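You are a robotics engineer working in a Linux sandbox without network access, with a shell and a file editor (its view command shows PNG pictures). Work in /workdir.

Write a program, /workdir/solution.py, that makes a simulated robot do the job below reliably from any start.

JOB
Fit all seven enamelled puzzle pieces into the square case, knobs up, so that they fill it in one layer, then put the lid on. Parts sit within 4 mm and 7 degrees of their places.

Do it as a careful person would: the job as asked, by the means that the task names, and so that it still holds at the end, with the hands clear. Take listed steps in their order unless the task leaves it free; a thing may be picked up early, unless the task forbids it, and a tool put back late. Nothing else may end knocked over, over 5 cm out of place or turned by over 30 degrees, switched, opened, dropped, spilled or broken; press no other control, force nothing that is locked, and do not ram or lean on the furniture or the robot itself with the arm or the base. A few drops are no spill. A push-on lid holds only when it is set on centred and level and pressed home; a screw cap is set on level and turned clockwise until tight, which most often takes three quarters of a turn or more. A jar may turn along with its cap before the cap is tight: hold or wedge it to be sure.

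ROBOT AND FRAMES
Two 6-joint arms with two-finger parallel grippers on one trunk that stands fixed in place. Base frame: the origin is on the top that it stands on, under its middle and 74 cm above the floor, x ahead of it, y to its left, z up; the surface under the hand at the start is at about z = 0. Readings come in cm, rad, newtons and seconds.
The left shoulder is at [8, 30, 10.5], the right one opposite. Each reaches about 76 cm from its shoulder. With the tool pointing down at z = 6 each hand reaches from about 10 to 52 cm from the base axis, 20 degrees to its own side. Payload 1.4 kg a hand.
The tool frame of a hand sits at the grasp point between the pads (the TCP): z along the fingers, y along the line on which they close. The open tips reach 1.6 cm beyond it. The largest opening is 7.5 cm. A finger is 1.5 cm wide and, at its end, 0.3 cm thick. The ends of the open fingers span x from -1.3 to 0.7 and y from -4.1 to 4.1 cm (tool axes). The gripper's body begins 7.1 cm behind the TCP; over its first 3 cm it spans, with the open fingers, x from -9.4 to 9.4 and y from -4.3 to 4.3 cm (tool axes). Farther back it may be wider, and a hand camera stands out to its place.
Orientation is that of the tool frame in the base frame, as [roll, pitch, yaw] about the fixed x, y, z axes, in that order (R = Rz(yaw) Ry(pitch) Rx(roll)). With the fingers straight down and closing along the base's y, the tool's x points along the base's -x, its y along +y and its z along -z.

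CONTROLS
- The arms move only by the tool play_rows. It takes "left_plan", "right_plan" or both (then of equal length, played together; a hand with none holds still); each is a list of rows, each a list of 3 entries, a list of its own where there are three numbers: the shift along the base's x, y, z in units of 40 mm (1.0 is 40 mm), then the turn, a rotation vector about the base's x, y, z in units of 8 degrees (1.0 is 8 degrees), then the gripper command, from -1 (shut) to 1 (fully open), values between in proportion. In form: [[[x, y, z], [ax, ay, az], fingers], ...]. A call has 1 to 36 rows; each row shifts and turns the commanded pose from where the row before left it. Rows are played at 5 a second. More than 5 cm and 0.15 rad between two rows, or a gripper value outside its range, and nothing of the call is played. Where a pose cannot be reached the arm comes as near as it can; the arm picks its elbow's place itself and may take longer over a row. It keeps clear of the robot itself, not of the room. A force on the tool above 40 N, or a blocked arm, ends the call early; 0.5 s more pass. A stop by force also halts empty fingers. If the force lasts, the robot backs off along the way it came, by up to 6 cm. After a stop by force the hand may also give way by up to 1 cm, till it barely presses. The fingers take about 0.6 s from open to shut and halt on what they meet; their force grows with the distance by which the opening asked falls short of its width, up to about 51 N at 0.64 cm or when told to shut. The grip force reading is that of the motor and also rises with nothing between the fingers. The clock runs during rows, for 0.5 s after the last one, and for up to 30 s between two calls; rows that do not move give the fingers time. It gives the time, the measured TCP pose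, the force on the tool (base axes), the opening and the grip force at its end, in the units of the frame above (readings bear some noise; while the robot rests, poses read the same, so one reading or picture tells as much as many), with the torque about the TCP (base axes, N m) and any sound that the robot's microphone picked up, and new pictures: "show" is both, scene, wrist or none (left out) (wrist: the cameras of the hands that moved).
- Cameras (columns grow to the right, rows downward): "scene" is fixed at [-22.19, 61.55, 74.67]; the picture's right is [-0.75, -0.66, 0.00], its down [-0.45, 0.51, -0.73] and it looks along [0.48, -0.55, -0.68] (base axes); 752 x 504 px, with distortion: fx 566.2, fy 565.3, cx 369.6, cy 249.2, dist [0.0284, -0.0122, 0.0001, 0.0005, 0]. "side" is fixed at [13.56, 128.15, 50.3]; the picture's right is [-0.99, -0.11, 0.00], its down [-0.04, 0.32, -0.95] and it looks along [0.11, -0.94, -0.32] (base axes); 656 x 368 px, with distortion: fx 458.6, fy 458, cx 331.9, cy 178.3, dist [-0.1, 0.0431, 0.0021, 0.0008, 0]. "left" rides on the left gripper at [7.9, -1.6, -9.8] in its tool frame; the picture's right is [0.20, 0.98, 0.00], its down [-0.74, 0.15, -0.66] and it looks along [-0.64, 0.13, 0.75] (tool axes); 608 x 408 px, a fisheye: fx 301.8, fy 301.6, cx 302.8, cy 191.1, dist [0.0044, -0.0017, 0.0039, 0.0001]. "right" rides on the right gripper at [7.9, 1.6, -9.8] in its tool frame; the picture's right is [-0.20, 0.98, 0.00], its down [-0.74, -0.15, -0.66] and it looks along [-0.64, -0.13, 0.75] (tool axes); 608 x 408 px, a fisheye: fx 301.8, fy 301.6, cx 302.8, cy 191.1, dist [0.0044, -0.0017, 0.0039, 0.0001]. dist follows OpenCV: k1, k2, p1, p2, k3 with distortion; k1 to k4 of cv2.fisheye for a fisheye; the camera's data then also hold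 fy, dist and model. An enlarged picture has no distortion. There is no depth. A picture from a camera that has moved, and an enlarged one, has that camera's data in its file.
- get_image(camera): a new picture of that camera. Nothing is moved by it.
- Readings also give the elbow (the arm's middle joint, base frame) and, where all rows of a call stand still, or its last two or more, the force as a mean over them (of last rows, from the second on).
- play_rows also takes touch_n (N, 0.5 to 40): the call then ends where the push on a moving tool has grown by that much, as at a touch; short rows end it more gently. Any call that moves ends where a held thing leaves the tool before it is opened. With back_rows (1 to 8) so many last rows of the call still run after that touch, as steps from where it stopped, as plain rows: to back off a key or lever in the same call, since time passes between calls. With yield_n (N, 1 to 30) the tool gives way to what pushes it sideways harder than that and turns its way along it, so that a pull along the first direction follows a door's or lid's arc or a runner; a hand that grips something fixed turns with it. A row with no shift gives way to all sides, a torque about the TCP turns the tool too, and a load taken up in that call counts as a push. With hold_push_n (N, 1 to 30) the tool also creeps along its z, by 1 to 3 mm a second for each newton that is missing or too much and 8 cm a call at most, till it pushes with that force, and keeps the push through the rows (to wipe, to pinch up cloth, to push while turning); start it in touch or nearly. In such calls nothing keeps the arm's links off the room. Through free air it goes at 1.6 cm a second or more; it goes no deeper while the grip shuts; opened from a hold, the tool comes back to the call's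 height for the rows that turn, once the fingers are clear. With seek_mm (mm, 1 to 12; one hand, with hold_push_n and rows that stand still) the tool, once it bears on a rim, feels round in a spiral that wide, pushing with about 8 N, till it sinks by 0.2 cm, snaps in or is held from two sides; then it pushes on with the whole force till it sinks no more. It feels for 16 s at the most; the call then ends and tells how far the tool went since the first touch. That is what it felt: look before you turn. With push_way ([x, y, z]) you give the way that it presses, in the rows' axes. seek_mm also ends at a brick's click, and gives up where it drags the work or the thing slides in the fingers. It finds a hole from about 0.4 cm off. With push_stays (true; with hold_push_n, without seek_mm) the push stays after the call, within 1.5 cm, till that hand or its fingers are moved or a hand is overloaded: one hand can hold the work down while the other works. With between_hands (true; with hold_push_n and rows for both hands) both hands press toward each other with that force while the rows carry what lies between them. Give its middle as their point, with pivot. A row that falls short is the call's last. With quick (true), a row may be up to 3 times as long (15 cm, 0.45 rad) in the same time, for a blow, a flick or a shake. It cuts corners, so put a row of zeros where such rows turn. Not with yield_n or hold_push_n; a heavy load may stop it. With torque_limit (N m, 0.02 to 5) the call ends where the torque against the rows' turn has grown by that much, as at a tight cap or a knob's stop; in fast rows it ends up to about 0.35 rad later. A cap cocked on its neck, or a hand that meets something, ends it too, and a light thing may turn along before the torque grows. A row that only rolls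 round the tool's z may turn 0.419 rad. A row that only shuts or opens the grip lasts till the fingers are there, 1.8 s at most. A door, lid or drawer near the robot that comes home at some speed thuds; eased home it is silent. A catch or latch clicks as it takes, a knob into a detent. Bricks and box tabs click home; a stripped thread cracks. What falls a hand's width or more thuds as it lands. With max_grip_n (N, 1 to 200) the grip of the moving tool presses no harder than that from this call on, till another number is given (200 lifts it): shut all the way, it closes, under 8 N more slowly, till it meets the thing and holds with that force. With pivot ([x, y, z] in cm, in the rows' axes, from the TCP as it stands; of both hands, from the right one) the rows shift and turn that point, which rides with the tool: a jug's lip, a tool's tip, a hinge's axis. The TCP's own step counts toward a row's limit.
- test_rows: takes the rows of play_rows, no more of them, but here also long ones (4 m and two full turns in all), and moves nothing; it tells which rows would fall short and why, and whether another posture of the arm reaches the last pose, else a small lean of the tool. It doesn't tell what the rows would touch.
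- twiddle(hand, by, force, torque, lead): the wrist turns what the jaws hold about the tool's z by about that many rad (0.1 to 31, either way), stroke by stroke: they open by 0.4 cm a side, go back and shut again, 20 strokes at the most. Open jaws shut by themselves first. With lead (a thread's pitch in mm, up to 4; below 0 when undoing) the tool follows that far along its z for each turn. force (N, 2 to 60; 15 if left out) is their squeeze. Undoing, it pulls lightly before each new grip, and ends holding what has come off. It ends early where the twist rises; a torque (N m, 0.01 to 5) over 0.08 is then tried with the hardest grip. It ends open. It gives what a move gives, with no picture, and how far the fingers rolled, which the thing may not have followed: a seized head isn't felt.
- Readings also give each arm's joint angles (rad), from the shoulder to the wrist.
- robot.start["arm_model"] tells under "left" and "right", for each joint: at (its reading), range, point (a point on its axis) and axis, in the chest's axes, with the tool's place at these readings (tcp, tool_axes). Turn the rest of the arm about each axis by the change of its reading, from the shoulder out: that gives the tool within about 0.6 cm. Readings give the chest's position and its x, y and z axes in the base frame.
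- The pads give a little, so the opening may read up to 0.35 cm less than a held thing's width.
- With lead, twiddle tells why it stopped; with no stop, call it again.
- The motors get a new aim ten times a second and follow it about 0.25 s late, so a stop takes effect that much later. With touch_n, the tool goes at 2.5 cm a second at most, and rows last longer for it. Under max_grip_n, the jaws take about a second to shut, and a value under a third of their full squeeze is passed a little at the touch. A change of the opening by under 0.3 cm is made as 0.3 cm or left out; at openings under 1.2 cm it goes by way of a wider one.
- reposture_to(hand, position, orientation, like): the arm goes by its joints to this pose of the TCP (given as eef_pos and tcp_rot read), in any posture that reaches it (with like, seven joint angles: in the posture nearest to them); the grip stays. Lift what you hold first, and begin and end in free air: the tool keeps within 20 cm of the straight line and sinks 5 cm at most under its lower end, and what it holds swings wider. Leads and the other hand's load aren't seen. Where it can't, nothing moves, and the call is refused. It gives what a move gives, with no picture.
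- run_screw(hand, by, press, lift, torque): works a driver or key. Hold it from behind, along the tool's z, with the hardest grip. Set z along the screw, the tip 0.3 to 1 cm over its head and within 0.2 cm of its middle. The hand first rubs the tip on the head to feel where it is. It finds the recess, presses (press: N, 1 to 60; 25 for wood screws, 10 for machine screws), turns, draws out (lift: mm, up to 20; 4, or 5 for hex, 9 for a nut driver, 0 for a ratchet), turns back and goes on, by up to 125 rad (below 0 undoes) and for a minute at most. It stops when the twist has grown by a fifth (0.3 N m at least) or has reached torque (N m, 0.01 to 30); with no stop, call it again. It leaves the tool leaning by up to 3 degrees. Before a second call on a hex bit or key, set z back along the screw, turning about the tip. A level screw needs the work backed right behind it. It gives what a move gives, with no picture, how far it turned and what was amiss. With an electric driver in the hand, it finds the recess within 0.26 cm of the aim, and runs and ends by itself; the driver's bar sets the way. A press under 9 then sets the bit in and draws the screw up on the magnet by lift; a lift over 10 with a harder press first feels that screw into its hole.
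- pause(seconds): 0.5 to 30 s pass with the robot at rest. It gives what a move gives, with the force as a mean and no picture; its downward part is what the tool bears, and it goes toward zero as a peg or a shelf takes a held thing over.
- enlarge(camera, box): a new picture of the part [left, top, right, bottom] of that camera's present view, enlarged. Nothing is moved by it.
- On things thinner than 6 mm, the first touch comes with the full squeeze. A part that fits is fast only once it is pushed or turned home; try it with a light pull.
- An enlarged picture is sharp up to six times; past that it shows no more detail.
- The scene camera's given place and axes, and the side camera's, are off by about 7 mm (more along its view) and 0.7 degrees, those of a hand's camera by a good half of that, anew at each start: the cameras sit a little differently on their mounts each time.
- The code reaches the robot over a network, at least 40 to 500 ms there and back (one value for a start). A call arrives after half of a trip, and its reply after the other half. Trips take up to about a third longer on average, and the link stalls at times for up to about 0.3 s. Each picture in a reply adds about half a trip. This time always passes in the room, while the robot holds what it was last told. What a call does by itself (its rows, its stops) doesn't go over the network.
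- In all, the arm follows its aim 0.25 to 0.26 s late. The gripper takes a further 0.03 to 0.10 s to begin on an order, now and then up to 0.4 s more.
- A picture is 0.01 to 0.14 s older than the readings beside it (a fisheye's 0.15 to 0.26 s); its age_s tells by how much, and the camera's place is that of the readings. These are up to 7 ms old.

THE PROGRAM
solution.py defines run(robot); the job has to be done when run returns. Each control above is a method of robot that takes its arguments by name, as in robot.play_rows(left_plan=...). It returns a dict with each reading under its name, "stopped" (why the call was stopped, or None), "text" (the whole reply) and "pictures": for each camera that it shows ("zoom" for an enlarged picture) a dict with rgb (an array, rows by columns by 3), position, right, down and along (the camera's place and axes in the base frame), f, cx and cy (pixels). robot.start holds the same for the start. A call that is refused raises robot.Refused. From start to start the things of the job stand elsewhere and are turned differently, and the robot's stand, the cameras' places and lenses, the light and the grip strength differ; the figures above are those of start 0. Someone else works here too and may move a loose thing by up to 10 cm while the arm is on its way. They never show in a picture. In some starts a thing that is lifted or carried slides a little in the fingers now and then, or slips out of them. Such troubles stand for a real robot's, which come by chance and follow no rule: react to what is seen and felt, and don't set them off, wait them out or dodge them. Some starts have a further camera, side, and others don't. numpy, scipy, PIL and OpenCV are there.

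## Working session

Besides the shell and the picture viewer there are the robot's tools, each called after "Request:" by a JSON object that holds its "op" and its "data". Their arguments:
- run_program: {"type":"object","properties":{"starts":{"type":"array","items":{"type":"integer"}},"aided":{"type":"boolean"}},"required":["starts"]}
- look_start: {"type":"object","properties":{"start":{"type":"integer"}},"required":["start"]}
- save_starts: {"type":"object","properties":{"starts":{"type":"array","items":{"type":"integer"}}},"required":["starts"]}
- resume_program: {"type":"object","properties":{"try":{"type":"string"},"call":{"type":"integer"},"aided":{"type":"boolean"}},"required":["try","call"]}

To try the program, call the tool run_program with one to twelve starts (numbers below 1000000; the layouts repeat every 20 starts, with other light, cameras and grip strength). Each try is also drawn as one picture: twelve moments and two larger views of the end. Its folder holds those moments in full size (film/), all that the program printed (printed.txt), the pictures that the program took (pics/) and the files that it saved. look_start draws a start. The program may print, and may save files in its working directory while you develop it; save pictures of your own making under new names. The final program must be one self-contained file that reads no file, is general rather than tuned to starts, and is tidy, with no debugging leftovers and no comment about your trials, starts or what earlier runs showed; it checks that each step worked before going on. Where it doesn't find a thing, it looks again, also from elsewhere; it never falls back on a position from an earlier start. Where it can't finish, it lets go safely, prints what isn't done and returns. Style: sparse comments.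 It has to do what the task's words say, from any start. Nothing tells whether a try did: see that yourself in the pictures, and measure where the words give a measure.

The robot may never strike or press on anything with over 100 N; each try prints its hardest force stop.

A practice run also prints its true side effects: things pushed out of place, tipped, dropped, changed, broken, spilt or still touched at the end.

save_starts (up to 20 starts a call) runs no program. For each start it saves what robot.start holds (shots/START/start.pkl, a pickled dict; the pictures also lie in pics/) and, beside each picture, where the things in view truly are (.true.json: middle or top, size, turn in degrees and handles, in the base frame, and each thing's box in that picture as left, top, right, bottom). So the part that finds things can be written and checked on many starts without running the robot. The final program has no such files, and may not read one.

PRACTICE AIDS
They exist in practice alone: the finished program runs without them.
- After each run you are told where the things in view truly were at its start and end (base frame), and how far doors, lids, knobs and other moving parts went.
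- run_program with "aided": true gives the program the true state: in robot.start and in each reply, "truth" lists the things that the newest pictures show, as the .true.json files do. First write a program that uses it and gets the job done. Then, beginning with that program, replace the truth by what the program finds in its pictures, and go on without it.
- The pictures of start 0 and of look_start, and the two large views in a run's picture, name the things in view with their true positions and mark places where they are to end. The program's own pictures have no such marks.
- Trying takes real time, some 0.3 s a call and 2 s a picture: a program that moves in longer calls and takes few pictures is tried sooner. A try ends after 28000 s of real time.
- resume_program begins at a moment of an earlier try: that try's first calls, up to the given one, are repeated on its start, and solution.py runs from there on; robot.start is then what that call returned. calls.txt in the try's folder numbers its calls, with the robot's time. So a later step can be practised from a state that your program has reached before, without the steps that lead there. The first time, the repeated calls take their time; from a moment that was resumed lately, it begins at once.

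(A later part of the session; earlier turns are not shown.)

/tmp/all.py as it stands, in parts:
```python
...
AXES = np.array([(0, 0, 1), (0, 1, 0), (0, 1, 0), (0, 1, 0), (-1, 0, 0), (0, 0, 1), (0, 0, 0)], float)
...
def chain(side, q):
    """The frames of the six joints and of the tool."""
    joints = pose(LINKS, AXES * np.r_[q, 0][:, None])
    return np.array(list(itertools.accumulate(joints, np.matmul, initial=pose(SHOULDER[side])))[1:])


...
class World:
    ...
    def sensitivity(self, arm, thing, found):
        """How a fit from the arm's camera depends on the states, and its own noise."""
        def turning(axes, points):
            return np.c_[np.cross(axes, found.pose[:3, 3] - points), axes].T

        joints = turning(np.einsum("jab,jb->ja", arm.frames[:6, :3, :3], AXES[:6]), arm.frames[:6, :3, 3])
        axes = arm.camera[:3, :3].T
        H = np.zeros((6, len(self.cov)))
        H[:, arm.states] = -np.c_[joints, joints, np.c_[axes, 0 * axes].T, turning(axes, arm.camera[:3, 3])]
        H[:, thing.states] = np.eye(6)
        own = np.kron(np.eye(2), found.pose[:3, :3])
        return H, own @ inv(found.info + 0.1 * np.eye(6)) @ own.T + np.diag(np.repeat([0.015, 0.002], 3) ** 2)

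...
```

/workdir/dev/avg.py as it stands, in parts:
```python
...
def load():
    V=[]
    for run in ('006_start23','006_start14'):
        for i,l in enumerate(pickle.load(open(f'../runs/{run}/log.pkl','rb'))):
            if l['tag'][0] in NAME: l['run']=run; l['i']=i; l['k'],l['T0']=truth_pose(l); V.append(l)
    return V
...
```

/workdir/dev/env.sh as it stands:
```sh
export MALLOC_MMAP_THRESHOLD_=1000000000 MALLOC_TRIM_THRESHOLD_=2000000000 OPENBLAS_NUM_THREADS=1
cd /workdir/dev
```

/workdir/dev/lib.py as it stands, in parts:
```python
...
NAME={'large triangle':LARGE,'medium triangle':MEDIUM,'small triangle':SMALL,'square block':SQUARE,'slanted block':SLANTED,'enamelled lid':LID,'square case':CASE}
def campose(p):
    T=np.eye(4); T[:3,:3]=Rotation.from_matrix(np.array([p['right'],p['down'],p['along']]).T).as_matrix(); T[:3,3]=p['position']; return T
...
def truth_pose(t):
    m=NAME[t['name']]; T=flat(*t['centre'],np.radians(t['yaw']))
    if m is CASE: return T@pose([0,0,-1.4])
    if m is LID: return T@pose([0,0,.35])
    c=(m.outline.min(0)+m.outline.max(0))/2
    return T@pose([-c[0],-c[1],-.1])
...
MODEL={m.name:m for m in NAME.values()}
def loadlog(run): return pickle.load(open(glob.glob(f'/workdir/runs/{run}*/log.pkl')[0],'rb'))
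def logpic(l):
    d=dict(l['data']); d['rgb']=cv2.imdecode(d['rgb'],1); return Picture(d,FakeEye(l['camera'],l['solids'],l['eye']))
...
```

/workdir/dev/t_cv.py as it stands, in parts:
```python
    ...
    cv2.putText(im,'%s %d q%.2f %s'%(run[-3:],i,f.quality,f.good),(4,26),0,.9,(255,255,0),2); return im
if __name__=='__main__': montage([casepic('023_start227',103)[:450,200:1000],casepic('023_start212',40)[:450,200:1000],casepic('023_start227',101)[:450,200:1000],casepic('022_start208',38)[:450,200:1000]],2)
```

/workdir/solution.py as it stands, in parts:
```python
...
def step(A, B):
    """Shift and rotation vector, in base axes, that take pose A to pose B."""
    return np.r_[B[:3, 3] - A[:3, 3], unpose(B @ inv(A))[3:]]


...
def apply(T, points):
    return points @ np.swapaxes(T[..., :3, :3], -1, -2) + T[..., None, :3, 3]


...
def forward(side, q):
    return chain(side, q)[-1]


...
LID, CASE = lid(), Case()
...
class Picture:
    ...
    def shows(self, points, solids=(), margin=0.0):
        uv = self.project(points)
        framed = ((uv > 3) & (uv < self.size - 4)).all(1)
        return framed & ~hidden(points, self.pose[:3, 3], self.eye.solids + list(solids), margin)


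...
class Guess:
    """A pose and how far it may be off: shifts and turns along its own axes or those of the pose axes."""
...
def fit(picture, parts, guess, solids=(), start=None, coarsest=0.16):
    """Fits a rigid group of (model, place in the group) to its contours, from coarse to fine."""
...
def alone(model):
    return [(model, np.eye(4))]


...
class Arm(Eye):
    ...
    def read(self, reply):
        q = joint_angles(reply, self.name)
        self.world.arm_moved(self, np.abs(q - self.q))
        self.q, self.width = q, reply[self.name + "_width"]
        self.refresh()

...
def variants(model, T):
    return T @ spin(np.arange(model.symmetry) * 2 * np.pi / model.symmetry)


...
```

View /tmp/m.png

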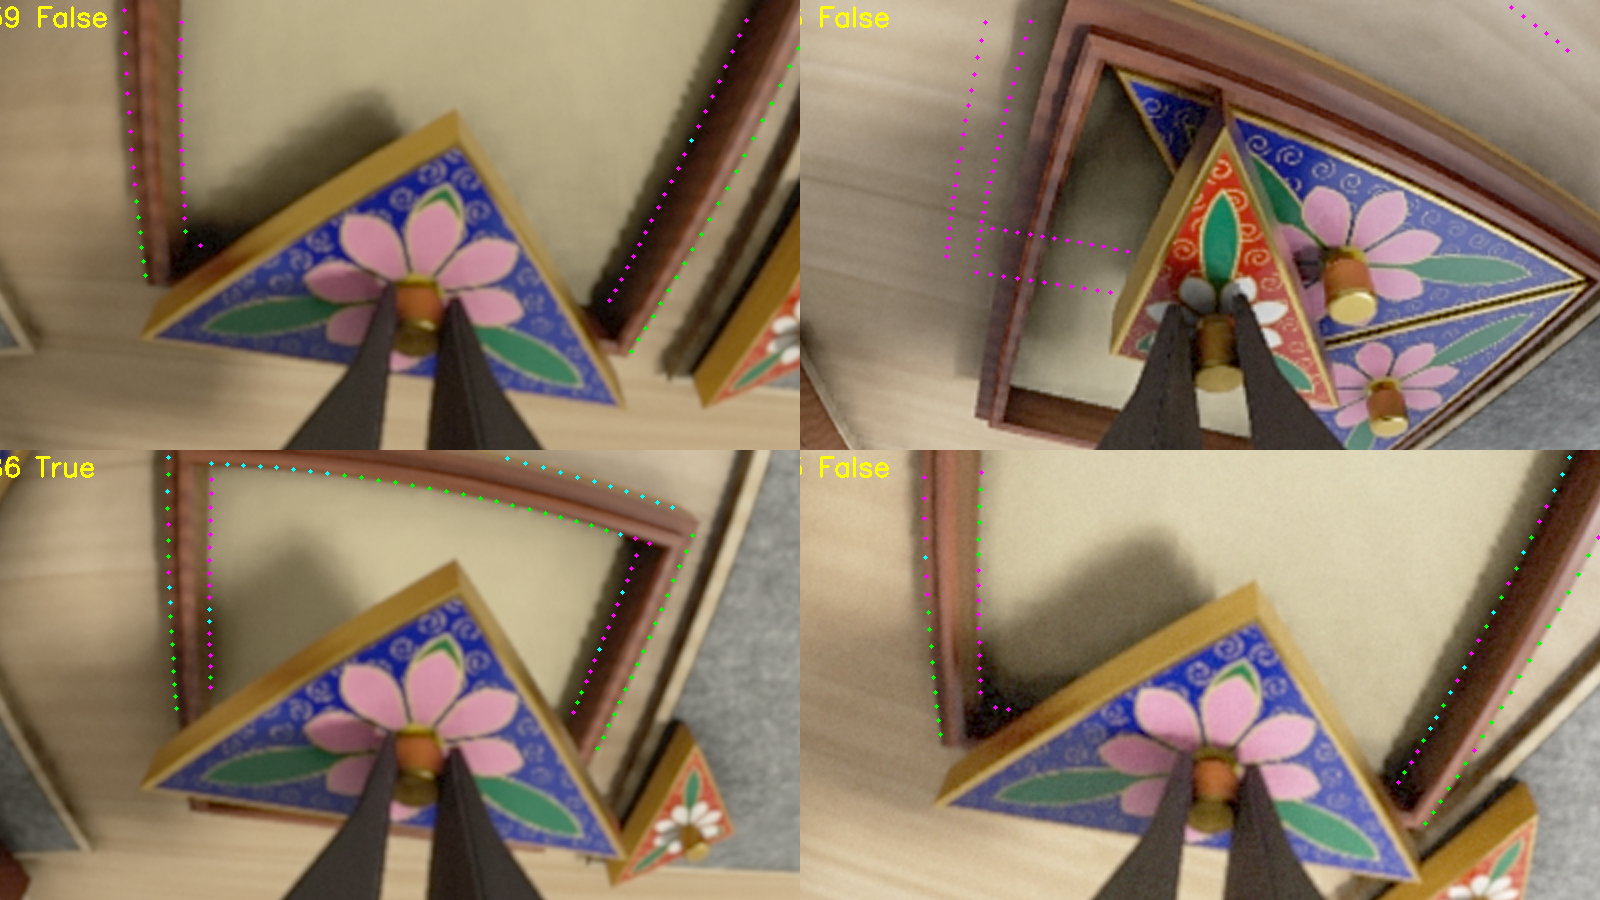

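```bash
. /workdir/dev/env.sh; awk '$1<260' ../runs/023_start212/notes.txt | grep -e found -e expects -e plan -e False -e gripped | cut -c1-140; tail -1 ../runs/023_start212/notes.txt; python - <<'E'
from lib import *
L=loadlog('023_start212')
for i in (12,20,30,32,33,34,37,38,40,41,44,60): print(i,L[i]['eye'],L[i]['q'],(L[i]['errors'][18:24]*57.3).round(1),L[i]['errors'][30:33],(L[i]['errors'][33:36]*57.3).round(1))
E
```

```text
   7.7 p1 found left case 0.80 [30.86 -9.63 2.09] [False]
   7.7 p3 found left large triangle 1.00 [37.01 14.33 2.13] [False, False]
   7.7 p4 found left slanted piece 0.96 [24.10 7.59 2.30] [False]
   7.7 p5 found left large triangle 0.94 [19.13 22.90 2.15] [True, False]
   7.7 p5 expects left large triangle 0.94 [-17.88 8.57 0.02 3.56 -5.72 -50.17] 110866.08
   7.7 p7 found left medium triangle 0.98 [46.57 1.14 2.55] [False]
  63.8 p8 expects right case 0.65 [-1.43 0.66 0.83 1.21 3.97 0.71] 2.44
  63.8 p8 expects right medium triangle 0.76 [0.37 0.37 -0.66 -0.52 3.47 0.90] 3.47
  63.8 p8 expects right slanted piece 0.79 [0.08 0.54 -0.14 -4.39 -0.53 2.57] 7.26
  68.9 p11 found right lid 1.00 [45.96 -32.62 0.69] [False]
  68.9 p12 found right small triangle 0.95 [19.66 -52.11 2.11] [False, False]
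  68.9 p13 found right small triangle 0.92 [25.59 -37.49 1.50] [True, False]
  68.9 p13 expects right small triangle 0.92 [5.93 14.62 -0.61 7.59 -8.82 -106.81] 16483.76
  78.5 p15 found left square 0.94 [39.86 28.10 2.37] [False]
  78.5 p15 plan large triangle left 0.02 0 [90.00 -7.00] [19.13 22.71 2.20]
  83.5 p16 expects left large triangle 0.91 [-0.57 -0.70 -0.26 -1.12 1.58 -0.19] 2.25
  86.0 p17 expects left large triangle 0.92 [-0.22 0.13 -0.06 -0.11 -0.14 0.16] 3.83
  92.6 p17 gripped 1.17 [-0.08 0.08 -0.06 0.00 0.00 0.01]
 100.6 p19 expects left case 0.59 [-0.16 -0.38 0.03 -1.30 1.12 -0.10] 3.51
 104.5 p21 expects left case 0.68 [0.16 0.01 0.02 -0.52 0.77 -0.03] 1.28
 125.0 p23 expects left case 0.76 [-0.11 0.06 0.02 0.14 0.59 -0.22] 0.99
 125.0 p23 plan large triangle left 0.06 0 [280.00 0.00] [36.53 14.49 2.26]
 127.8 p24 expects left large triangle 0.96 [-0.01 0.46 0.12 0.34 -0.06 0.26] 6.70
 129.7 p25 expects left large triangle 0.98 [-0.06 0.14 0.03 0.13 -0.06 0.06] 2.31
 138.5 p25 gripped 1.17 [0.01 -0.02 0.19 -0.00 -0.00 -0.00]
 145.2 p27 expects left case 0.94 [0.28 -0.12 0.10 -0.34 -0.45 -0.03] 1.96
 148.2 p29 expects left case 0.94 [-0.12 -0.31 0.13 -1.10 0.14 -0.32] 3.88
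 166.0 p31 expects left case 0.95 [-0.05 -0.03 -0.03 -0.55 0.60 -0.15] 1.97
 166.0 p31 plan medium triangle right 0.13 0 [90.00 -14.00] [46.12 1.60 2.50]
 177.5 p32 expects right medium triangle 0.97 [1.21 -1.95 -0.42 -2.53 2.60 3.18] 39.70
 181.0 p33 expects right medium triangle 0.97 [0.39 0.19 -0.01 -0.08 0.34 0.48] 9.57
 181.0 p33 plan medium triangle right 0.19 0 [110.00 -14.00] [47.11 3.04 2.70]
 183.0 p34 track medium triangle False 0.09 12
 194.4 p36 found left medium triangle 0.89 [47.36 2.94 2.49] [False]
 194.4 p36 plan medium triangle right 0.68 1 [170.00 -14.00] [47.36 2.94 2.49]
 206.6 p37 expects right medium triangle 0.97 [-0.47 -1.27 -1.18 -2.11 1.49 0.67] 15.42
 210.6 p38 expects right medium triangle 0.86 [0.87 0.35 0.98 1.19 -0.98 -0.10] 38.23
 220.3 p38 gripped 1.17 [-0.05 0.00 -0.04 -0.00 0.00 0.00]
 225.3 p40 track case False 0.06 17
 228.3 p41 expects right slanted piece 0.84 [-0.49 -0.18 -0.49 0.16 1.42 0.02] 4.01
 242.9 p43 expects right square 0.91 [0.24 0.58 0.04 2.17 -2.00 0.67] 2.42
 242.9 p46 found side case 0.87 [30.49 -9.21 0.45] [False]
 251.6 p47 expects right slanted piece 0.85 [-0.09 0.11 -0.46 -0.56 0.93 -0.25] 1.74
 665.4 p119 END real 1031 s errors [2.81 0.56 -0.20 2.21 2.46 0.26 0.00 -0.00 0.00 0.00 0.00 0.00 -0.25 0.09 0.63 0.20 0.17 0.20 3.07 -0.22 -0.14 -5.67 0.11 1.75 0.00 -0.00 -0.00 -0.00 -0.00 0.00 -0.04 0.08 0.31 -0.28 -0.25 -0.05]
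12 right [-0.11 -0.39  1.5   1.4   0.01  1.21] [-0.7  0.1  0.5 -1.7  0.  -1.4] [-0.02  0.    0.17] [0.1 0.1 0. ]
20 left [-1.    0.63  1.14  1.22 -0.11  0.54] [-0.3 -0.1  0.6 -1.5  0.1 -1.6] [-0.04  0.01  0.16] [ 0.1  0.1 -0. ]
30 left [-1.21  0.63  1.29  1.17 -0.05  1.75] [-0.2 -0.3  0.7 -1.6  0.2 -1.4] [-0.05  0.    0.19] [0.1 0.1 0. ]
32 right [0.6  0.83 0.75 1.28 0.03 0.59] [-0.2 -0.3  0.7 -1.6  0.2 -1.5] [-0.05  0.    0.19] [0.1 0.1 0. ]
33 right [0.57 0.96 0.64 1.32 0.03 0.54] [ 2.4 -0.8  2.4 -6.3 -0.3  1.7] [ 0.24 -0.06 -0.38] [ 0.1 -0.2 -0.2]
34 right [0.55 1.13 0.27 1.58 0.12 0.18] [ 2.6 -1.   2.5 -6.7 -0.2  1.5] [ 0.13 -0.18 -0.46] [ 0.1 -0.2 -0.2]
37 right [ 0.56  0.91  0.57  1.43  0.32 -0.83] [ 2.6 -1.   2.5 -6.7 -0.2  1.5] [ 0.13 -0.18 -0.46] [ 0.1 -0.2 -0.2]
38 right [ 0.56  0.99  0.65  1.36  0.32 -0.86] [ 3.1 -1.1  1.7 -6.9  0.   1.7] [-0.11 -0.05 -0.1 ] [ 0.  -0.4 -0.2]
40 right [ 0.67  0.05  1.81  1.02 -0.05  0.02] [ 3.  -1.3  2.1 -7.2  0.2  1.4] [ 0.1 -0.2 -0. ] [ 0.  -0.5 -0.4]
41 right [ 0.94  0.15  1.67  1.31  0.   -0.07] [ 3.  -1.3  2.1 -7.2  0.2  1.4] [ 0.1 -0.2 -0. ] [ 0.  -0.5 -0.4]
44 scene None [ 3.1 -0.9  1.2 -6.8 -0.1  1.5] [-0.04 -0.2  -0.02] [-0.  -0.4 -0.3]
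60 left [-0.09 -0.2   1.29  1.41  0.01 -1.49] [ 3.1 -0.8  0.8 -6.3 -0.2  1.6] [-0.   -0.19  0.07] [-0.3 -0.4 -0.2]
```

```bash
. /workdir/dev/env.sh; cat > mkobs.py <<'E'
from lib import *
import json
def layout(s):
    out={}
    for f in glob.glob(f'../shots/{s}/pics/*.true.json'):
        for t in json.load(open(f))['things']:
            if t['name'] in NAME: out[t['name'],tuple(t['centre'])]=t
    return list(out.values())
out=[]
for run in sys.argv[2:]:
    L=loadlog(run); lay=[(NAME[t['name']],truth_pose(t),t['tilt']) for t in layout(int(run.split('start')[1])%20)]
    for i,l in enumerate(L):
        if l['q'] is None: continue
        p=logpic(l); th=[(MODEL[n],T,s,pl) for n,T,s,pl in l['things']]; nx=L[min(i+1,len(L)-1)]['things']
        for k,(m,T,s,pl) in enumerate(th):
            if not s and nx[k][2]: T,s=nx[k][1],True
            if not s or pl is not None: continue
            c=[(norm((Tt-T)[:2,3]),Tt,tl) for mm,Tt,tl in lay if mm is m]; d,Tt,tl=min(c,key=lambda x:x[0])
            if d>3.5 or tl>1 or norm((T-l['hand'])[:3,3])<2.6 and l['width']<2.5: continue
            if p.shows(apply(T,m.corners)).mean()<.45: continue
            ins=[(mm,pp) for mm,TT,ss,pp in th if pp is not None] if m is CASE else []
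            sol=[so@inv(TT) for j,(mm,TT,ss,pp) in enumerate(th) if ss and j!=k and not(m is CASE and pp is not None) for so in mm.solids]
            f=fit(p,alone(m)+ins,Guess(T),sol); 
            if f.good: f=fit(p,alone(m)+ins,Guess(f.pose),sol)
            if not f.good or f.quality<.65: continue
            Tt=min(variants(m,Tt),key=lambda V:norm(step(V,f.pose)[3:]))
            if norm(step(Tt,f.pose)[3:])>.25: continue
            held=l['width']<2.3
            out.append(dict(run=run,i=i,side=l['eye'],q=l['q'],k=k,m=m.name,true=Tt,rel=inv(p.pose)@f.pose,info=f.info,mount=inv(forward(l['eye'],l['q']))@campose(l['data']) if l['data'].get('model')=='fisheye' else None,width=l['width'],t=l['t']))
    print(run,len(out),flush=True)
pickle.dump(out,open(sys.argv[1],'wb'))
E
(python mkobs.py /tmp/o1.pkl 021_start200 021_start202 022_start206 022_start208 022_start209 023_start204 > /tmp/o1.txt 2>&1 &) ; /usr/bin/time -v python mkobs.py /tmp/o2.pkl 023_start211 023_start212 023_start214 023_start217 023_start227 2>&1 | grep -e start -e Maximum -e Error; sleep 15; cat /tmp/o1.txt; cd /tmp; /usr/bin/time -v python -c "exec(open('/workdir/solution.py').read())" 2>&1 | grep -e Maximum -e Elapsed
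```

```text
(no output)
```

```bash
. /workdir/dev/env.sh; time python mkobs.py /tmp/o2.pkl 023_start211 023_start212 023_start214 023_start217 023_start227 2>&1 | tail; sleep 5; cat /tmp/o1.txt; cd /tmp; env -u MALLOC_MMAP_THRESHOLD_ -u MALLOC_TRIM_THRESHOLD_ python -c "
import resource,time
import numpy,cv2,scipy.optimize,scipy.spatial.transform
print(resource.getrusage(0).ru_maxrss/1e3); t=time.time()
exec(open('/workdir/solution.py').read()); print(resource.getrusage(0).ru_maxrss/1e3,time.time()-t)"
```

```text
023_start211 58
023_start212 127
023_start214 182
023_start217 252
023_start227 370
021_start200 54
021_start202 130
022_start206 176
022_start208 250
91.352
290.444 2.0599026679992676
real	1m55.503s
user	1m50.549s
sys	0m3.147s
```

```bash
. /workdir/dev/env.sh; cat /tmp/o1.txt | tail -2; cat > kin4.py <<'E'
from lib import *
import collections
O=pickle.load(open('/tmp/o1.pkl','rb'))+pickle.load(open('/tmp/o2.pkl','rb'))
MOUNT={}
for o in O:
    if o['mount'] is not None: MOUNT.setdefault((o['run'],o['side']),o['mount'])
def torques(side,q):
    F=chain(side,q); com=[(F[1]@[0,0,13,1],0.6),(F[2]@[-3,0,12,1],0.9),(F[3]@[0,0,4,1],0.4),(F[4]@[2,0,0,1],0.35),(F[6]@[0.8,0,-10,1],0.8)]
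    first=[1,2,3,4,5]; out=[]
    for j in range(6):
        a=F[j,:3,:3]@AXES[j]; out.append(sum(a@np.cross(c[:3]-F[j,:3,3],[0,0,-m*.0981]) for (c,m),f in zip(com,first) if f>=j))
    return np.array(out)
G=collections.defaultdict(list)
for o in O:
    if (o['run'],o['side']) not in MOUNT: continue
    F=chain(o['side'],o['q']); C=F[-1]@MOUNT[o['run'],o['side']]; T=C@o['rel']
    def turning(axes,points): return np.c_[np.cross(axes,T[:3,3]-points),axes].T
    o['J']=turning(np.einsum("jab,jb->ja",F[:6,:3,:3],AXES[:6]),F[:6,:3,3]); ax=C[:3,:3].T
    o['M']=np.c_[np.c_[ax,0*ax].T,turning(ax,C[:3,3])]; o['r']=step(T,o['true']); own=np.kron(np.eye(2),T[:3,:3])
    o['R']=own@inv(o['info']+.1*np.eye(6))@own.T+np.diag(np.repeat([.015,.002],3)**2); o['tau']=torques(o['side'],o['q']); o['tilt']=np.arccos(-F[-1][2,2])
    G[o['run'],o['side']].append(o)
def nll(par,ret=False):
    steady,passing,comp,play,extra,vis=par['steady'],par['passing'],par['comp'],par['play'],par['extra'],par['vis']; tot=0; out=[]
    for key,obs in G.items():
        n=len(obs); J=np.array([o['J'] for o in obs]); M=np.array([o['M'] for o in obs]); q=np.array([o['q'] for o in obs]); tau=np.array([o['tau'] for o in obs]); ks=np.array([o['k'] for o in obs])
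        r=np.array([o['r'] for o in obs])-np.einsum('nab,nb->na',J,np.radians(par['mc']*tau+par['mp']*np.tanh(tau/par['t0'])))
        dq=np.abs(q[:,None]-q[None]); keep=np.exp(-dq/[0.01,.2,.2,.2,.2,.2]-dq.sum(-1,keepdims=True)); sg=np.tanh(tau/par['t0'])
        sc=np.radians(passing)*1+np.radians(extra)*np.sin([o['tilt'] for o in obs])[:,None]
        K=np.radians(steady)**2+keep*sc[:,None]*sc[None]+np.radians(comp)**2*tau[:,None]*tau[None]+np.radians(play)**2*sg[:,None]*sg[None]
        S=np.einsum('iaj,ikj,kbj->iakb',J,K,J,optimize=True)+np.einsum('iaj,j,kbj->iakb',M,np.r_[.3,.3,.45,[.007]*3]**2,M,optimize=True)
        S+=(ks[:,None]==ks[None])[:,None,:,None]*np.diag([.06,.06,.06,.01,.01,.008])[None,:,None,:]**2
        for i,o in enumerate(obs): S[i,:,i]+=o['R']*vis
        Lc=np.linalg.cholesky(S.reshape(6*n,6*n)); import scipy.linalg as sl; z=sl.solve_triangular(Lc,r.ravel(),lower=True).reshape(n,6); chi=(z**2).sum(1)
        tot+=(6*np.log1p(chi/6/3)*2).sum()+np.log(np.diag(Lc)).sum(); out+=[(c,key,o['i'],o['m'],o['tilt']) for c,o in zip(chi,obs)]
    return out if ret else tot
Z=np.zeros(6)
par=dict(steady=np.full(6,2.),passing=np.array([.15,.2,.2,.25,.15,.15]),comp=Z+0,play=Z+0,extra=Z+0,vis=np.array([1.]),mc=Z+0,mp=Z+0,t0=np.array([1,.1,.1,.05,.03,.02]))
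if __name__=='__main__':
    print(len(O),nll(par)); o=sorted(nll(par,True),key=lambda x:-x[0]); print(np.percentile([x[0] for x in o],[50,90,99])); [print(x) for x in o[:8]]
    print('tau',np.percentile([o['tau'] for g in G.values() for o in g],[5,50,95],axis=0))
    best=nll(par)
    for it,stp in enumerate((1,.5,.25)):
        for k,s in (('mc',[0,.2,.2,.5,.5,3]),('mp',[0,.4,.4,.4,.4,.4]),('comp',[0,.1,.1,.5,.5,2]),('play',[0,.4,.4,.4,.4,.4]),('extra',[.3]*6),('passing',[.08]*6),('steady',[.8]*6),('vis',[.4])):
            for j in range(len(s)):
                for sgn in (1,-1):
                    moved=False
                    while s[j]:
                        par[k][j]+=sgn*s[j]*stp; v=nll(par) if k in('mc','mp') or par[k][j]>=0 else 1e9
                        if v<best-.3: best=v; moved=True
                        else: par[k][j]-=sgn*s[j]*stp; break
                    if moved: break
        print(best,par,flush=True)
    o=sorted(nll(par,True),key=lambda x:-x[0]); print(np.percentile([x[0] for x in o],[50,90,99])); [print(x) for x in o[:8]]
E
time python kin4.py 2>&1 | sed 's/np.float64//g; s/array//g' | cut -c1-420
```

```text
022_start209 318
023_start204 385
755 -11286.715450804186
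[ 2.67 12.1  77.8 ]
((267.5219214827524), ('023_start204', 'right'), 80, 'small triangle', (0.09373016299156305))
((130.13841902800283), ('023_start214', 'right'), 74, 'case', (0.24919585096795005))
((114.24085655648632), ('023_start212', 'right'), 108, 'lid', (0.1325319147426384))
((110.98529177239226), ('023_start204', 'right'), 101, 'small triangle', (0.06801595465580153))
((102.4024619549564), ('023_start212', 'right'), 57, 'slanted piece', (0.5720181467331693))
((99.9332314947166), ('023_start212', 'right'), 74, 'slanted piece', (0.09278751583203401))
((95.82661827221386), ('023_start227', 'left'), 72, 'case', (0.07709868788035551))
((92.31877128120244), ('023_start211', 'right'), 66, 'small triangle', (0.0737437784897434))
tau [[ 0.    1.7   4.41 -0.47 -0.49 -0.05]
 [ 0.    6.16  4.7  -0.15  0.03  0.  ]
 [ 0.    9.93  5.    0.72  0.57  0.15]]
-11874.48802994359 {'steady': ([1.2, 2. , 2. , 2.8, 2. , 2. ]), 'passing': ([0.15, 0.04, 0.12, 0.17, 0.23, 0.07]), 'comp': ([0. , 0.1, 0. , 0. , 0.5, 2. ]), 'play': ([0., 0., 0., 0., 0., 0.]), 'extra': ([0.3, 0. , 0. , 0. , 0.9, 0. ]), 'vis': ([0.2]), 'mc': ([0. , 0. , 0.2, 0.5, 0.5, 0. ]), 'mp': ([ 0. , -0.4,  0. ,  0. ,  0. ,  0. ]), 't0': ([1.  , 0.1 , 0.1 , 0.05, 0.03, 0.02])}
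-11985.342693445162 {'steady': ([0.8, 1.6, 2. , 2.8, 1.6, 2. ]), 'passing': ([0.15, 0.08, 0.12, 0.17, 0.23, 0.11]), 'comp': ([0. , 0.1, 0. , 0. , 0.5, 2. ]), 'play': ([0. , 0. , 0. , 0. , 0.2, 0.2]), 'extra': ([0.15, 0.45, 0.3 , 0.  , 0.45, 0.15]), 'vis': ([0.2]), 'mc': ([0.  , 0.1 , 0.1 , 0.5 , 0.75, 0.  ]), 'mp': ([ 0. , -0.6,  0.2,  0. ,  0. , -0.2]), 't0': ([1.  , 0.1 , 0.1 , 0.05, 0.03, 0.02])}
-12038.631425055637 {'steady': ([0.8, 1.4, 2. , 2.8, 1.6, 2. ]), 'passing': ([0.15, 0.1 , 0.12, 0.15, 0.25, 0.11]), 'comp': ([0.  , 0.08, 0.  , 0.  , 0.38, 0.5 ]), 'play': ([0. , 0. , 0. , 0. , 0.2, 0.1]), 'extra': ([0.15, 0.3 , 0.3 , 0.  , 0.45, 0.07]), 'vis': ([0.3]), 'mc': ([0.  , 0.05, 0.1 , 0.5 , 0.62, 0.75]), 'mp': ([ 0. , -0.6,  0.2,  0. ,  0. , -0.1]), 't0': ([1.  , 0.1 , 0.1 , 0.05, 0.03, 0.02])}
[ 4.59 20.01 62.24]
((271.96533325673545), ('023_start227', 'left'), 72, 'case', (0.07709868788035551))
((212.81597217547125), ('023_start217', 'left'), 2, 'case', (0.9158050464500128))
((178.26146243496225), ('023_start204', 'right'), 80, 'small triangle', (0.09373016299156305))
((156.32184608365256), ('023_start212', 'right'), 108, 'lid', (0.1325319147426384))
((87.84130949641538), ('023_start204', 'right'), 78, 'case', (0.05967860363171576))
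((83.36336517476941), ('022_start209', 'left'), 28, 'case', (0.603101375313251))
((77.34401288790369), ('023_start214', 'right'), 74, 'case', (0.24919585096795005))
((63.33929909384809), ('023_start217', 'left'), 3, 'large triangle', (0.9158050464500128))
real	0m28.492s
user	0m27.372s
sys	0m1.164s
```

```bash
. /workdir/dev/env.sh; python - <<'E' 2>&1 | cut -c1-170
from kin4 import *
for key in [('023_start212','right'),('023_start214','right'),('023_start204','right')]:
    print(key); last=None
    for o in G[key]:
        W=inv(o['R']+np.diag([.06,.06,.06,.005,.005,.005])**2); e=np.linalg.solve(o['J'].T@W@o['J']+np.eye(6)/.1**2,o['J'].T@W@o['r']); sd=np.sqrt(np.diag(inv(o['J'].T@W@o['J'])))
        if sd.max()*57<1.6 and (last is None or np.abs(o['q']-last).max()>.1): print('%3d %-6s'%(o['i'],o['m'][:6]),o['q'],'err',(e*57.3).round(1),'r',(o['r']*[1,1,1,57,57,57]).round(1)); last=o['q']
E
```

```text
('023_start212', 'right')
 11 lid    [-0.11 -0.39  1.5   1.4   0.01  1.21] err [-2.9 -4.   0.3 -2.3  1.6 -0.5] r [ 2.5 -1.   3.5  0.4 -6.1 -1.6]
 66 case   [0.01 0.3  1.28 1.42 0.47 1.61] err [-0.7 -5.   6.6 -6.2  0.2  0.5] r [ 1.5 -0.  -0.8  0.4 -4.6 -1.2]
 67 case   [ 0.67  0.1   1.79  1.16 -0.01  0.04] err [ 1.8 -3.9  3.7 -5.6  0.1  3. ] r [ 0.7  2.   0.2  4.2 -4.7 -1.3]
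 69 case   [ 0.46  0.25  1.74  1.04  0.03 -0.17] err [ 1.2 -5.   5.2 -6.6 -0.4  2.8] r [ 0.9  1.4 -0.   2.8 -5.7 -1.7]
 77 case   [ 0.68  0.19  1.74  1.21 -0.06  0.46] err [ 2.1 -4.8  5.  -6.3 -0.4  3.5] r [ 0.5  1.8  0.1  3.7 -5.3 -1.4]
 79 case   [ 0.59  0.5   1.38  1.24 -0.05  0.38] err [ 1.1 -5.   6.9 -7.8  0.   3. ] r [ 0.4  1.6 -0.8  3.5 -5.3 -1.8]
 85 case   [ 0.69  0.27  1.59  1.37  0.   -0.93] err [ 2.2 -4.1  4.6 -6.4  0.3  3.9] r [ 0.4  2.1 -0.2  3.9 -4.9 -1.7]
 89 case   [ 0.69  0.12  1.9   1.22 -0.   -0.92] err [ 2.3 -4.9  4.7 -6.2  0.4  4. ] r [ 0.3  1.8  0.4  4.3 -5.4 -1.8]
101 case   [ 0.67  0.18  1.69  1.28 -0.08  0.62] err [ 1.4 -4.8  4.8 -6.   0.2  3.1] r [ 0.7  1.7  0.1  4.  -4.8 -1.7]
103 case   [ 0.59  0.36  1.59  1.19 -0.07  0.55] err [ 1.4 -5.1  6.1 -7.1 -0.2  3. ] r [ 0.5  1.5 -0.3  3.4 -5.5 -1.6]
106 case   [ 0.66  0.19  1.6   1.23 -0.08  0.33] err [ 1.7 -4.8  4.9 -6.  -0.2  3.4] r [ 0.7  2.   0.1  3.9 -4.8 -1.7]
107 case   [ 0.9   0.1   1.76  1.31 -0.23 -1.88] err [ 3.3 -4.3  4.1 -5.4  0.8  5.2] r [-0.5  2.8  0.1  5.7 -3.8 -1.7]
108 lid    [-0.06  0.6   1.09  1.31  0.02 -0.14] err [-0.5 -6.5  9.6 -9.1 -0.   1.3] r [ 1.  -0.3  0.2 -0.2 -6.2 -1.8]
('023_start214', 'right')
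 10 lid    [-0.11 -0.39  1.5   1.4   0.01  1.21] err [ 0.9  1.4  0.7  0.8 -1.5 -0.3] r [-1.2 -0.5 -1.9 -1.1  3.   0.2]
 60 case   [0.66 0.24 1.73 1.13 0.01 0.72] err [ 0.1  2.2 -1.6  1.9 -2.  -1.9] r [ 0.  -1.2 -0.7 -3.2  0.7  1.9]
 74 case   [ 0.93 -0.05  1.89  1.1   0.14 -0.57] err [-0.8  1.3 -0.1  1.5 -1.9 -2.3] r [ 0.6 -1.7 -0.8 -3.4 -0.4  1.1]
 76 case   [ 1.02  0.12  1.84  0.94  0.14 -0.5 ] err [-0.9  1.7 -0.6  2.  -1.8 -2.5] r [ 0.8 -1.6 -0.6 -3.6 -0.5  1.1]
 79 case   [ 0.94  0.1   1.67  1.24 -0.07  0.9 ] err [-0.5  1.7 -0.5  1.4 -2.  -2.4] r [ 0.6 -1.6 -0.7 -3.5 -0.2  1.7]
 80 case   [ 1.19  0.04  1.77  1.27 -0.09 -1.61] err [-1.7  0.6  1.   0.8 -1.6 -3.2] r [ 1.1 -1.8 -0.7 -3.1 -0.6  1.4]
 81 lid    [ 0.09  0.47  1.28  1.34  0.02 -0.32] err [ 0.7  2.2 -2.2  2.4 -1.1 -0.9] r [-0.4 -0.1 -0.3 -1.4  2.3  1.5]
 82 lid    [ 0.09  0.49  1.38  1.24  0.02 -0.3 ] err [ 0.6  2.3 -2.2  2.4 -1.2 -0.8] r [-0.3 -0.1 -0.4 -1.5  2.4  1.4]
('023_start204', 'right')
 33 large  [0.73 0.74 1.06 1.29 0.12 1.62] err [-1.   2.8 -3.5  4.  -0.4 -1.8] r [ 0.2 -1.1 -0.7 -2.6  2.1  0.7]
 44 case   [ 0.39 -0.08  2.13  1.06 -0.02 -1.1 ] err [-1.9  3.8 -3.8  3.7  1.7 -3.3] r [-0.2 -0.2  0.   0.1  4.3  1.5]
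 58 case   [ 0.34 -0.1   2.04  1.19  0.1  -1.94] err [-1.9  2.9 -2.8  3.1  1.6 -2.6] r [-0.4 -0.2  0.1  0.6  3.3  0.7]
 64 case   [ 0.63 -0.17  2.    1.24 -0.13 -1.63] err [-3.2  3.  -3.   3.   2.  -3.5] r [-0.3 -0.8 -0.1 -0.7  3.9  0.5]
 65 case   [ 0.12 -0.19  2.    1.25  0.11  1.67] err [-1.3  4.8 -4.1  3.8  1.  -1.5] r [-0.6 -0.1  0.   0.4  4.5  0.3]
 66 case   [ 0.44 -0.1   1.89  1.22  0.07 -0.77] err [-0.8  3.  -2.9  3.  -0.1 -1.2] r [-0.3 -0.7  0.  -1.5  2.7  0.4]
 70 case   [ 0.36 -0.08  2.01  1.15 -0.01  0.44] err [-0.1  2.8 -2.8  2.7 -0.5 -0.5] r [-0.2 -0.4  0.1 -1.5  2.5  0.4]
 78 case   [ 0.33 -0.18  2.19  1.07 -0.    0.41] err [-0.5  1.8 -1.6  1.5 -0.3 -0.6] r [ 0.  -0.4 -0.  -0.9  1.5  0. ]
 83 case   [ 0.24 -0.15  2.1   1.12  0.1   1.71] err [-0.3  4.2 -4.   3.8 -0.8 -0.3] r [-0.3 -0.6 -0.  -1.8  4.  -0.1]
 85 case   [0.3  0.04 2.   1.02 0.11 1.77] err [-1.6  5.4 -5.2  5.2  0.8 -1.8] r [-0.2 -0.6 -0.  -0.7  6.   0.1]
104 case   [ 0.36 -0.09  1.95  1.22 -0.01  0.43] err [-0.4  2.9 -2.8  2.8 -0.4 -0.5] r [-0.3 -0.6  0.1 -1.4  2.6 -0. ]
105 case   [ 0.57  0.02  1.77  1.18 -0.07  0.56] err [-0.9  3.4 -3.5  3.5 -0.5 -1. ] r [-0.2 -1.   0.2 -2.5  2.6  0. ]
106 case   [ 0.64 -0.52  2.25  1.29 -0.23 -1.81] err [-1.   2.5 -1.5  1.9  0.2 -1.2] r [-0.5 -0.7 -0.5 -1.9  2.6  0.1]
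107 case   [0.06 0.01 1.81 1.24 0.11 1.78] err [ 0.5  2.  -2.7  3.1 -0.7 -0.2] r [-0.7 -0.2  0.3 -0.9  2.4  0.7]
109 case   [ 0.34 -0.03  2.04  1.07 -0.    0.42] err [-0.7  3.3 -3.4  3.4 -0.  -0.7] r [-0.2 -0.4  0.1 -1.2  3.2 -0. ]
112 case   [ 0.35 -0.08  1.86  1.19 -0.05  0.35] err [-0.5  3.  -2.9  3.  -0.3 -0.6] r [-0.5 -0.6  0.  -1.4  2.8  0.1]
113 case   [ 0.63 -0.19  1.99  1.26 -0.12 -1.65] err [-1.6  1.9 -1.4  1.8  0.6 -1.8] r [-0.3 -0.7 -0.2 -1.1  2.4  0.3]
114 case   [ 0.12 -0.19  2.    1.25  0.11  1.67] err [-0.1  3.6 -3.1  3.2  0.  -0.4] r [-0.7 -0.1 -0.1 -0.4  3.6  0.3]
115 case   [ 0.43 -0.09  1.87  1.23  0.08 -0.77] err [-0.5  2.3 -2.2  2.4 -0.3 -0.8] r [-0.3 -0.6  0.  -1.4  2.1  0.2]
```

```bash
cd /workdir/dev; cat env.sh; wc -l src/*; cat build.py; ls; ls /workdir /workdir/runs 2>/dev/null | head -60
```

```text
export MALLOC_MMAP_THRESHOLD_=1000000000 MALLOC_TRIM_THRESHOLD_=2000000000 OPENBLAS_NUM_THREADS=1
cd /workdir/dev
  182 src/a_geom.py
  193 src/b_models.py
  230 src/c_vision.py
  179 src/d_arm.py
  138 src/e_world.py
  148 src/f_plan.py
  449 src/g_task.py
 1519 total
import glob,sys,re
src=''.join(open(f).read() for f in sorted(glob.glob('/workdir/dev/src/*.py')))
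L=src.split('\n')
if 'final' in sys.argv: out='\n'.join(l.replace('  #F','') for l in L if not l.endswith('#D'))
else: out='\n'.join(l for l in L if not l.endswith('#F'))+open('/workdir/dev/debug.py').read()+''.join(open(f).read() for f in sys.argv[1:])
open('/workdir/solution.py','w').write(out); compile(out,'solution.py','exec'); print(len(out.split('\n')),'lines')
avg.py
base.py
bench.py
boot.py
build.py
casefit.py
caseposes.pkl
debug.py
ed.py
edge.py
env.sh
exp1.py
exp2.py
exp3.py
exp4.py
fitpar.py
fitpar2.py
kin.py
kin2.py
kin3.py
kin4.py
layouts.py
lib.py
m1.py
mkbench.py
mkobs.py
obs.pkl
par.pkl
poses.pkl
probe1.py
probe2.py
scale.py
scenecam.pkl
src
src_old3
src_old4
sumry.py
t_case.py
t_col.py
t_cv.py
t_det.py
t_fing.py
t_fric.py
t_fric2.py
t_fric3.py
t_hold.py
t_ident.py
t_pat.py
t_pat2.py
t_plan.py
t_plan2.py
t_post.py
t_q.py
t_refit.py
t_rim.py
t_rim2.py
t_scan.py
t_seat.py
t_sec.py
t_sec2.py
t_sec3.py
t_sec4.py
t_sec5.py
t_sec6.py
t_sec7.py
t_v.py
tex_large.png
tex_lid.png
tex_medium.png
tex_slanted.png
tex_small.png
tex_square.png
vis0.py
/workdir:
dev
pics
runs
shots
solution.py
start0

/workdir/runs:
002_start14
003_start0
004_start3
005_start23
006_start14
006_start23
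007_start102
007_start104
007_start105
007_start107
007_start108
007_start111
008_start43
009_start102
009_start104
009_start105
009_start107
009_start108
009_start111
010_start3
011_start3
012_start3
013_start3
014_start3
015_start3
016_start3
017_start3
018_start3
019_start3
020_start3
021_start200
021_start201
021_start202
021_start205
022_start206
022_start207
022_start208
022_start209
023_start204
023_start210
023_start211
023_start212
023_start213
023_start214
023_start215
023_start216
023_start217
023_start218
023_start219
023_start227
```

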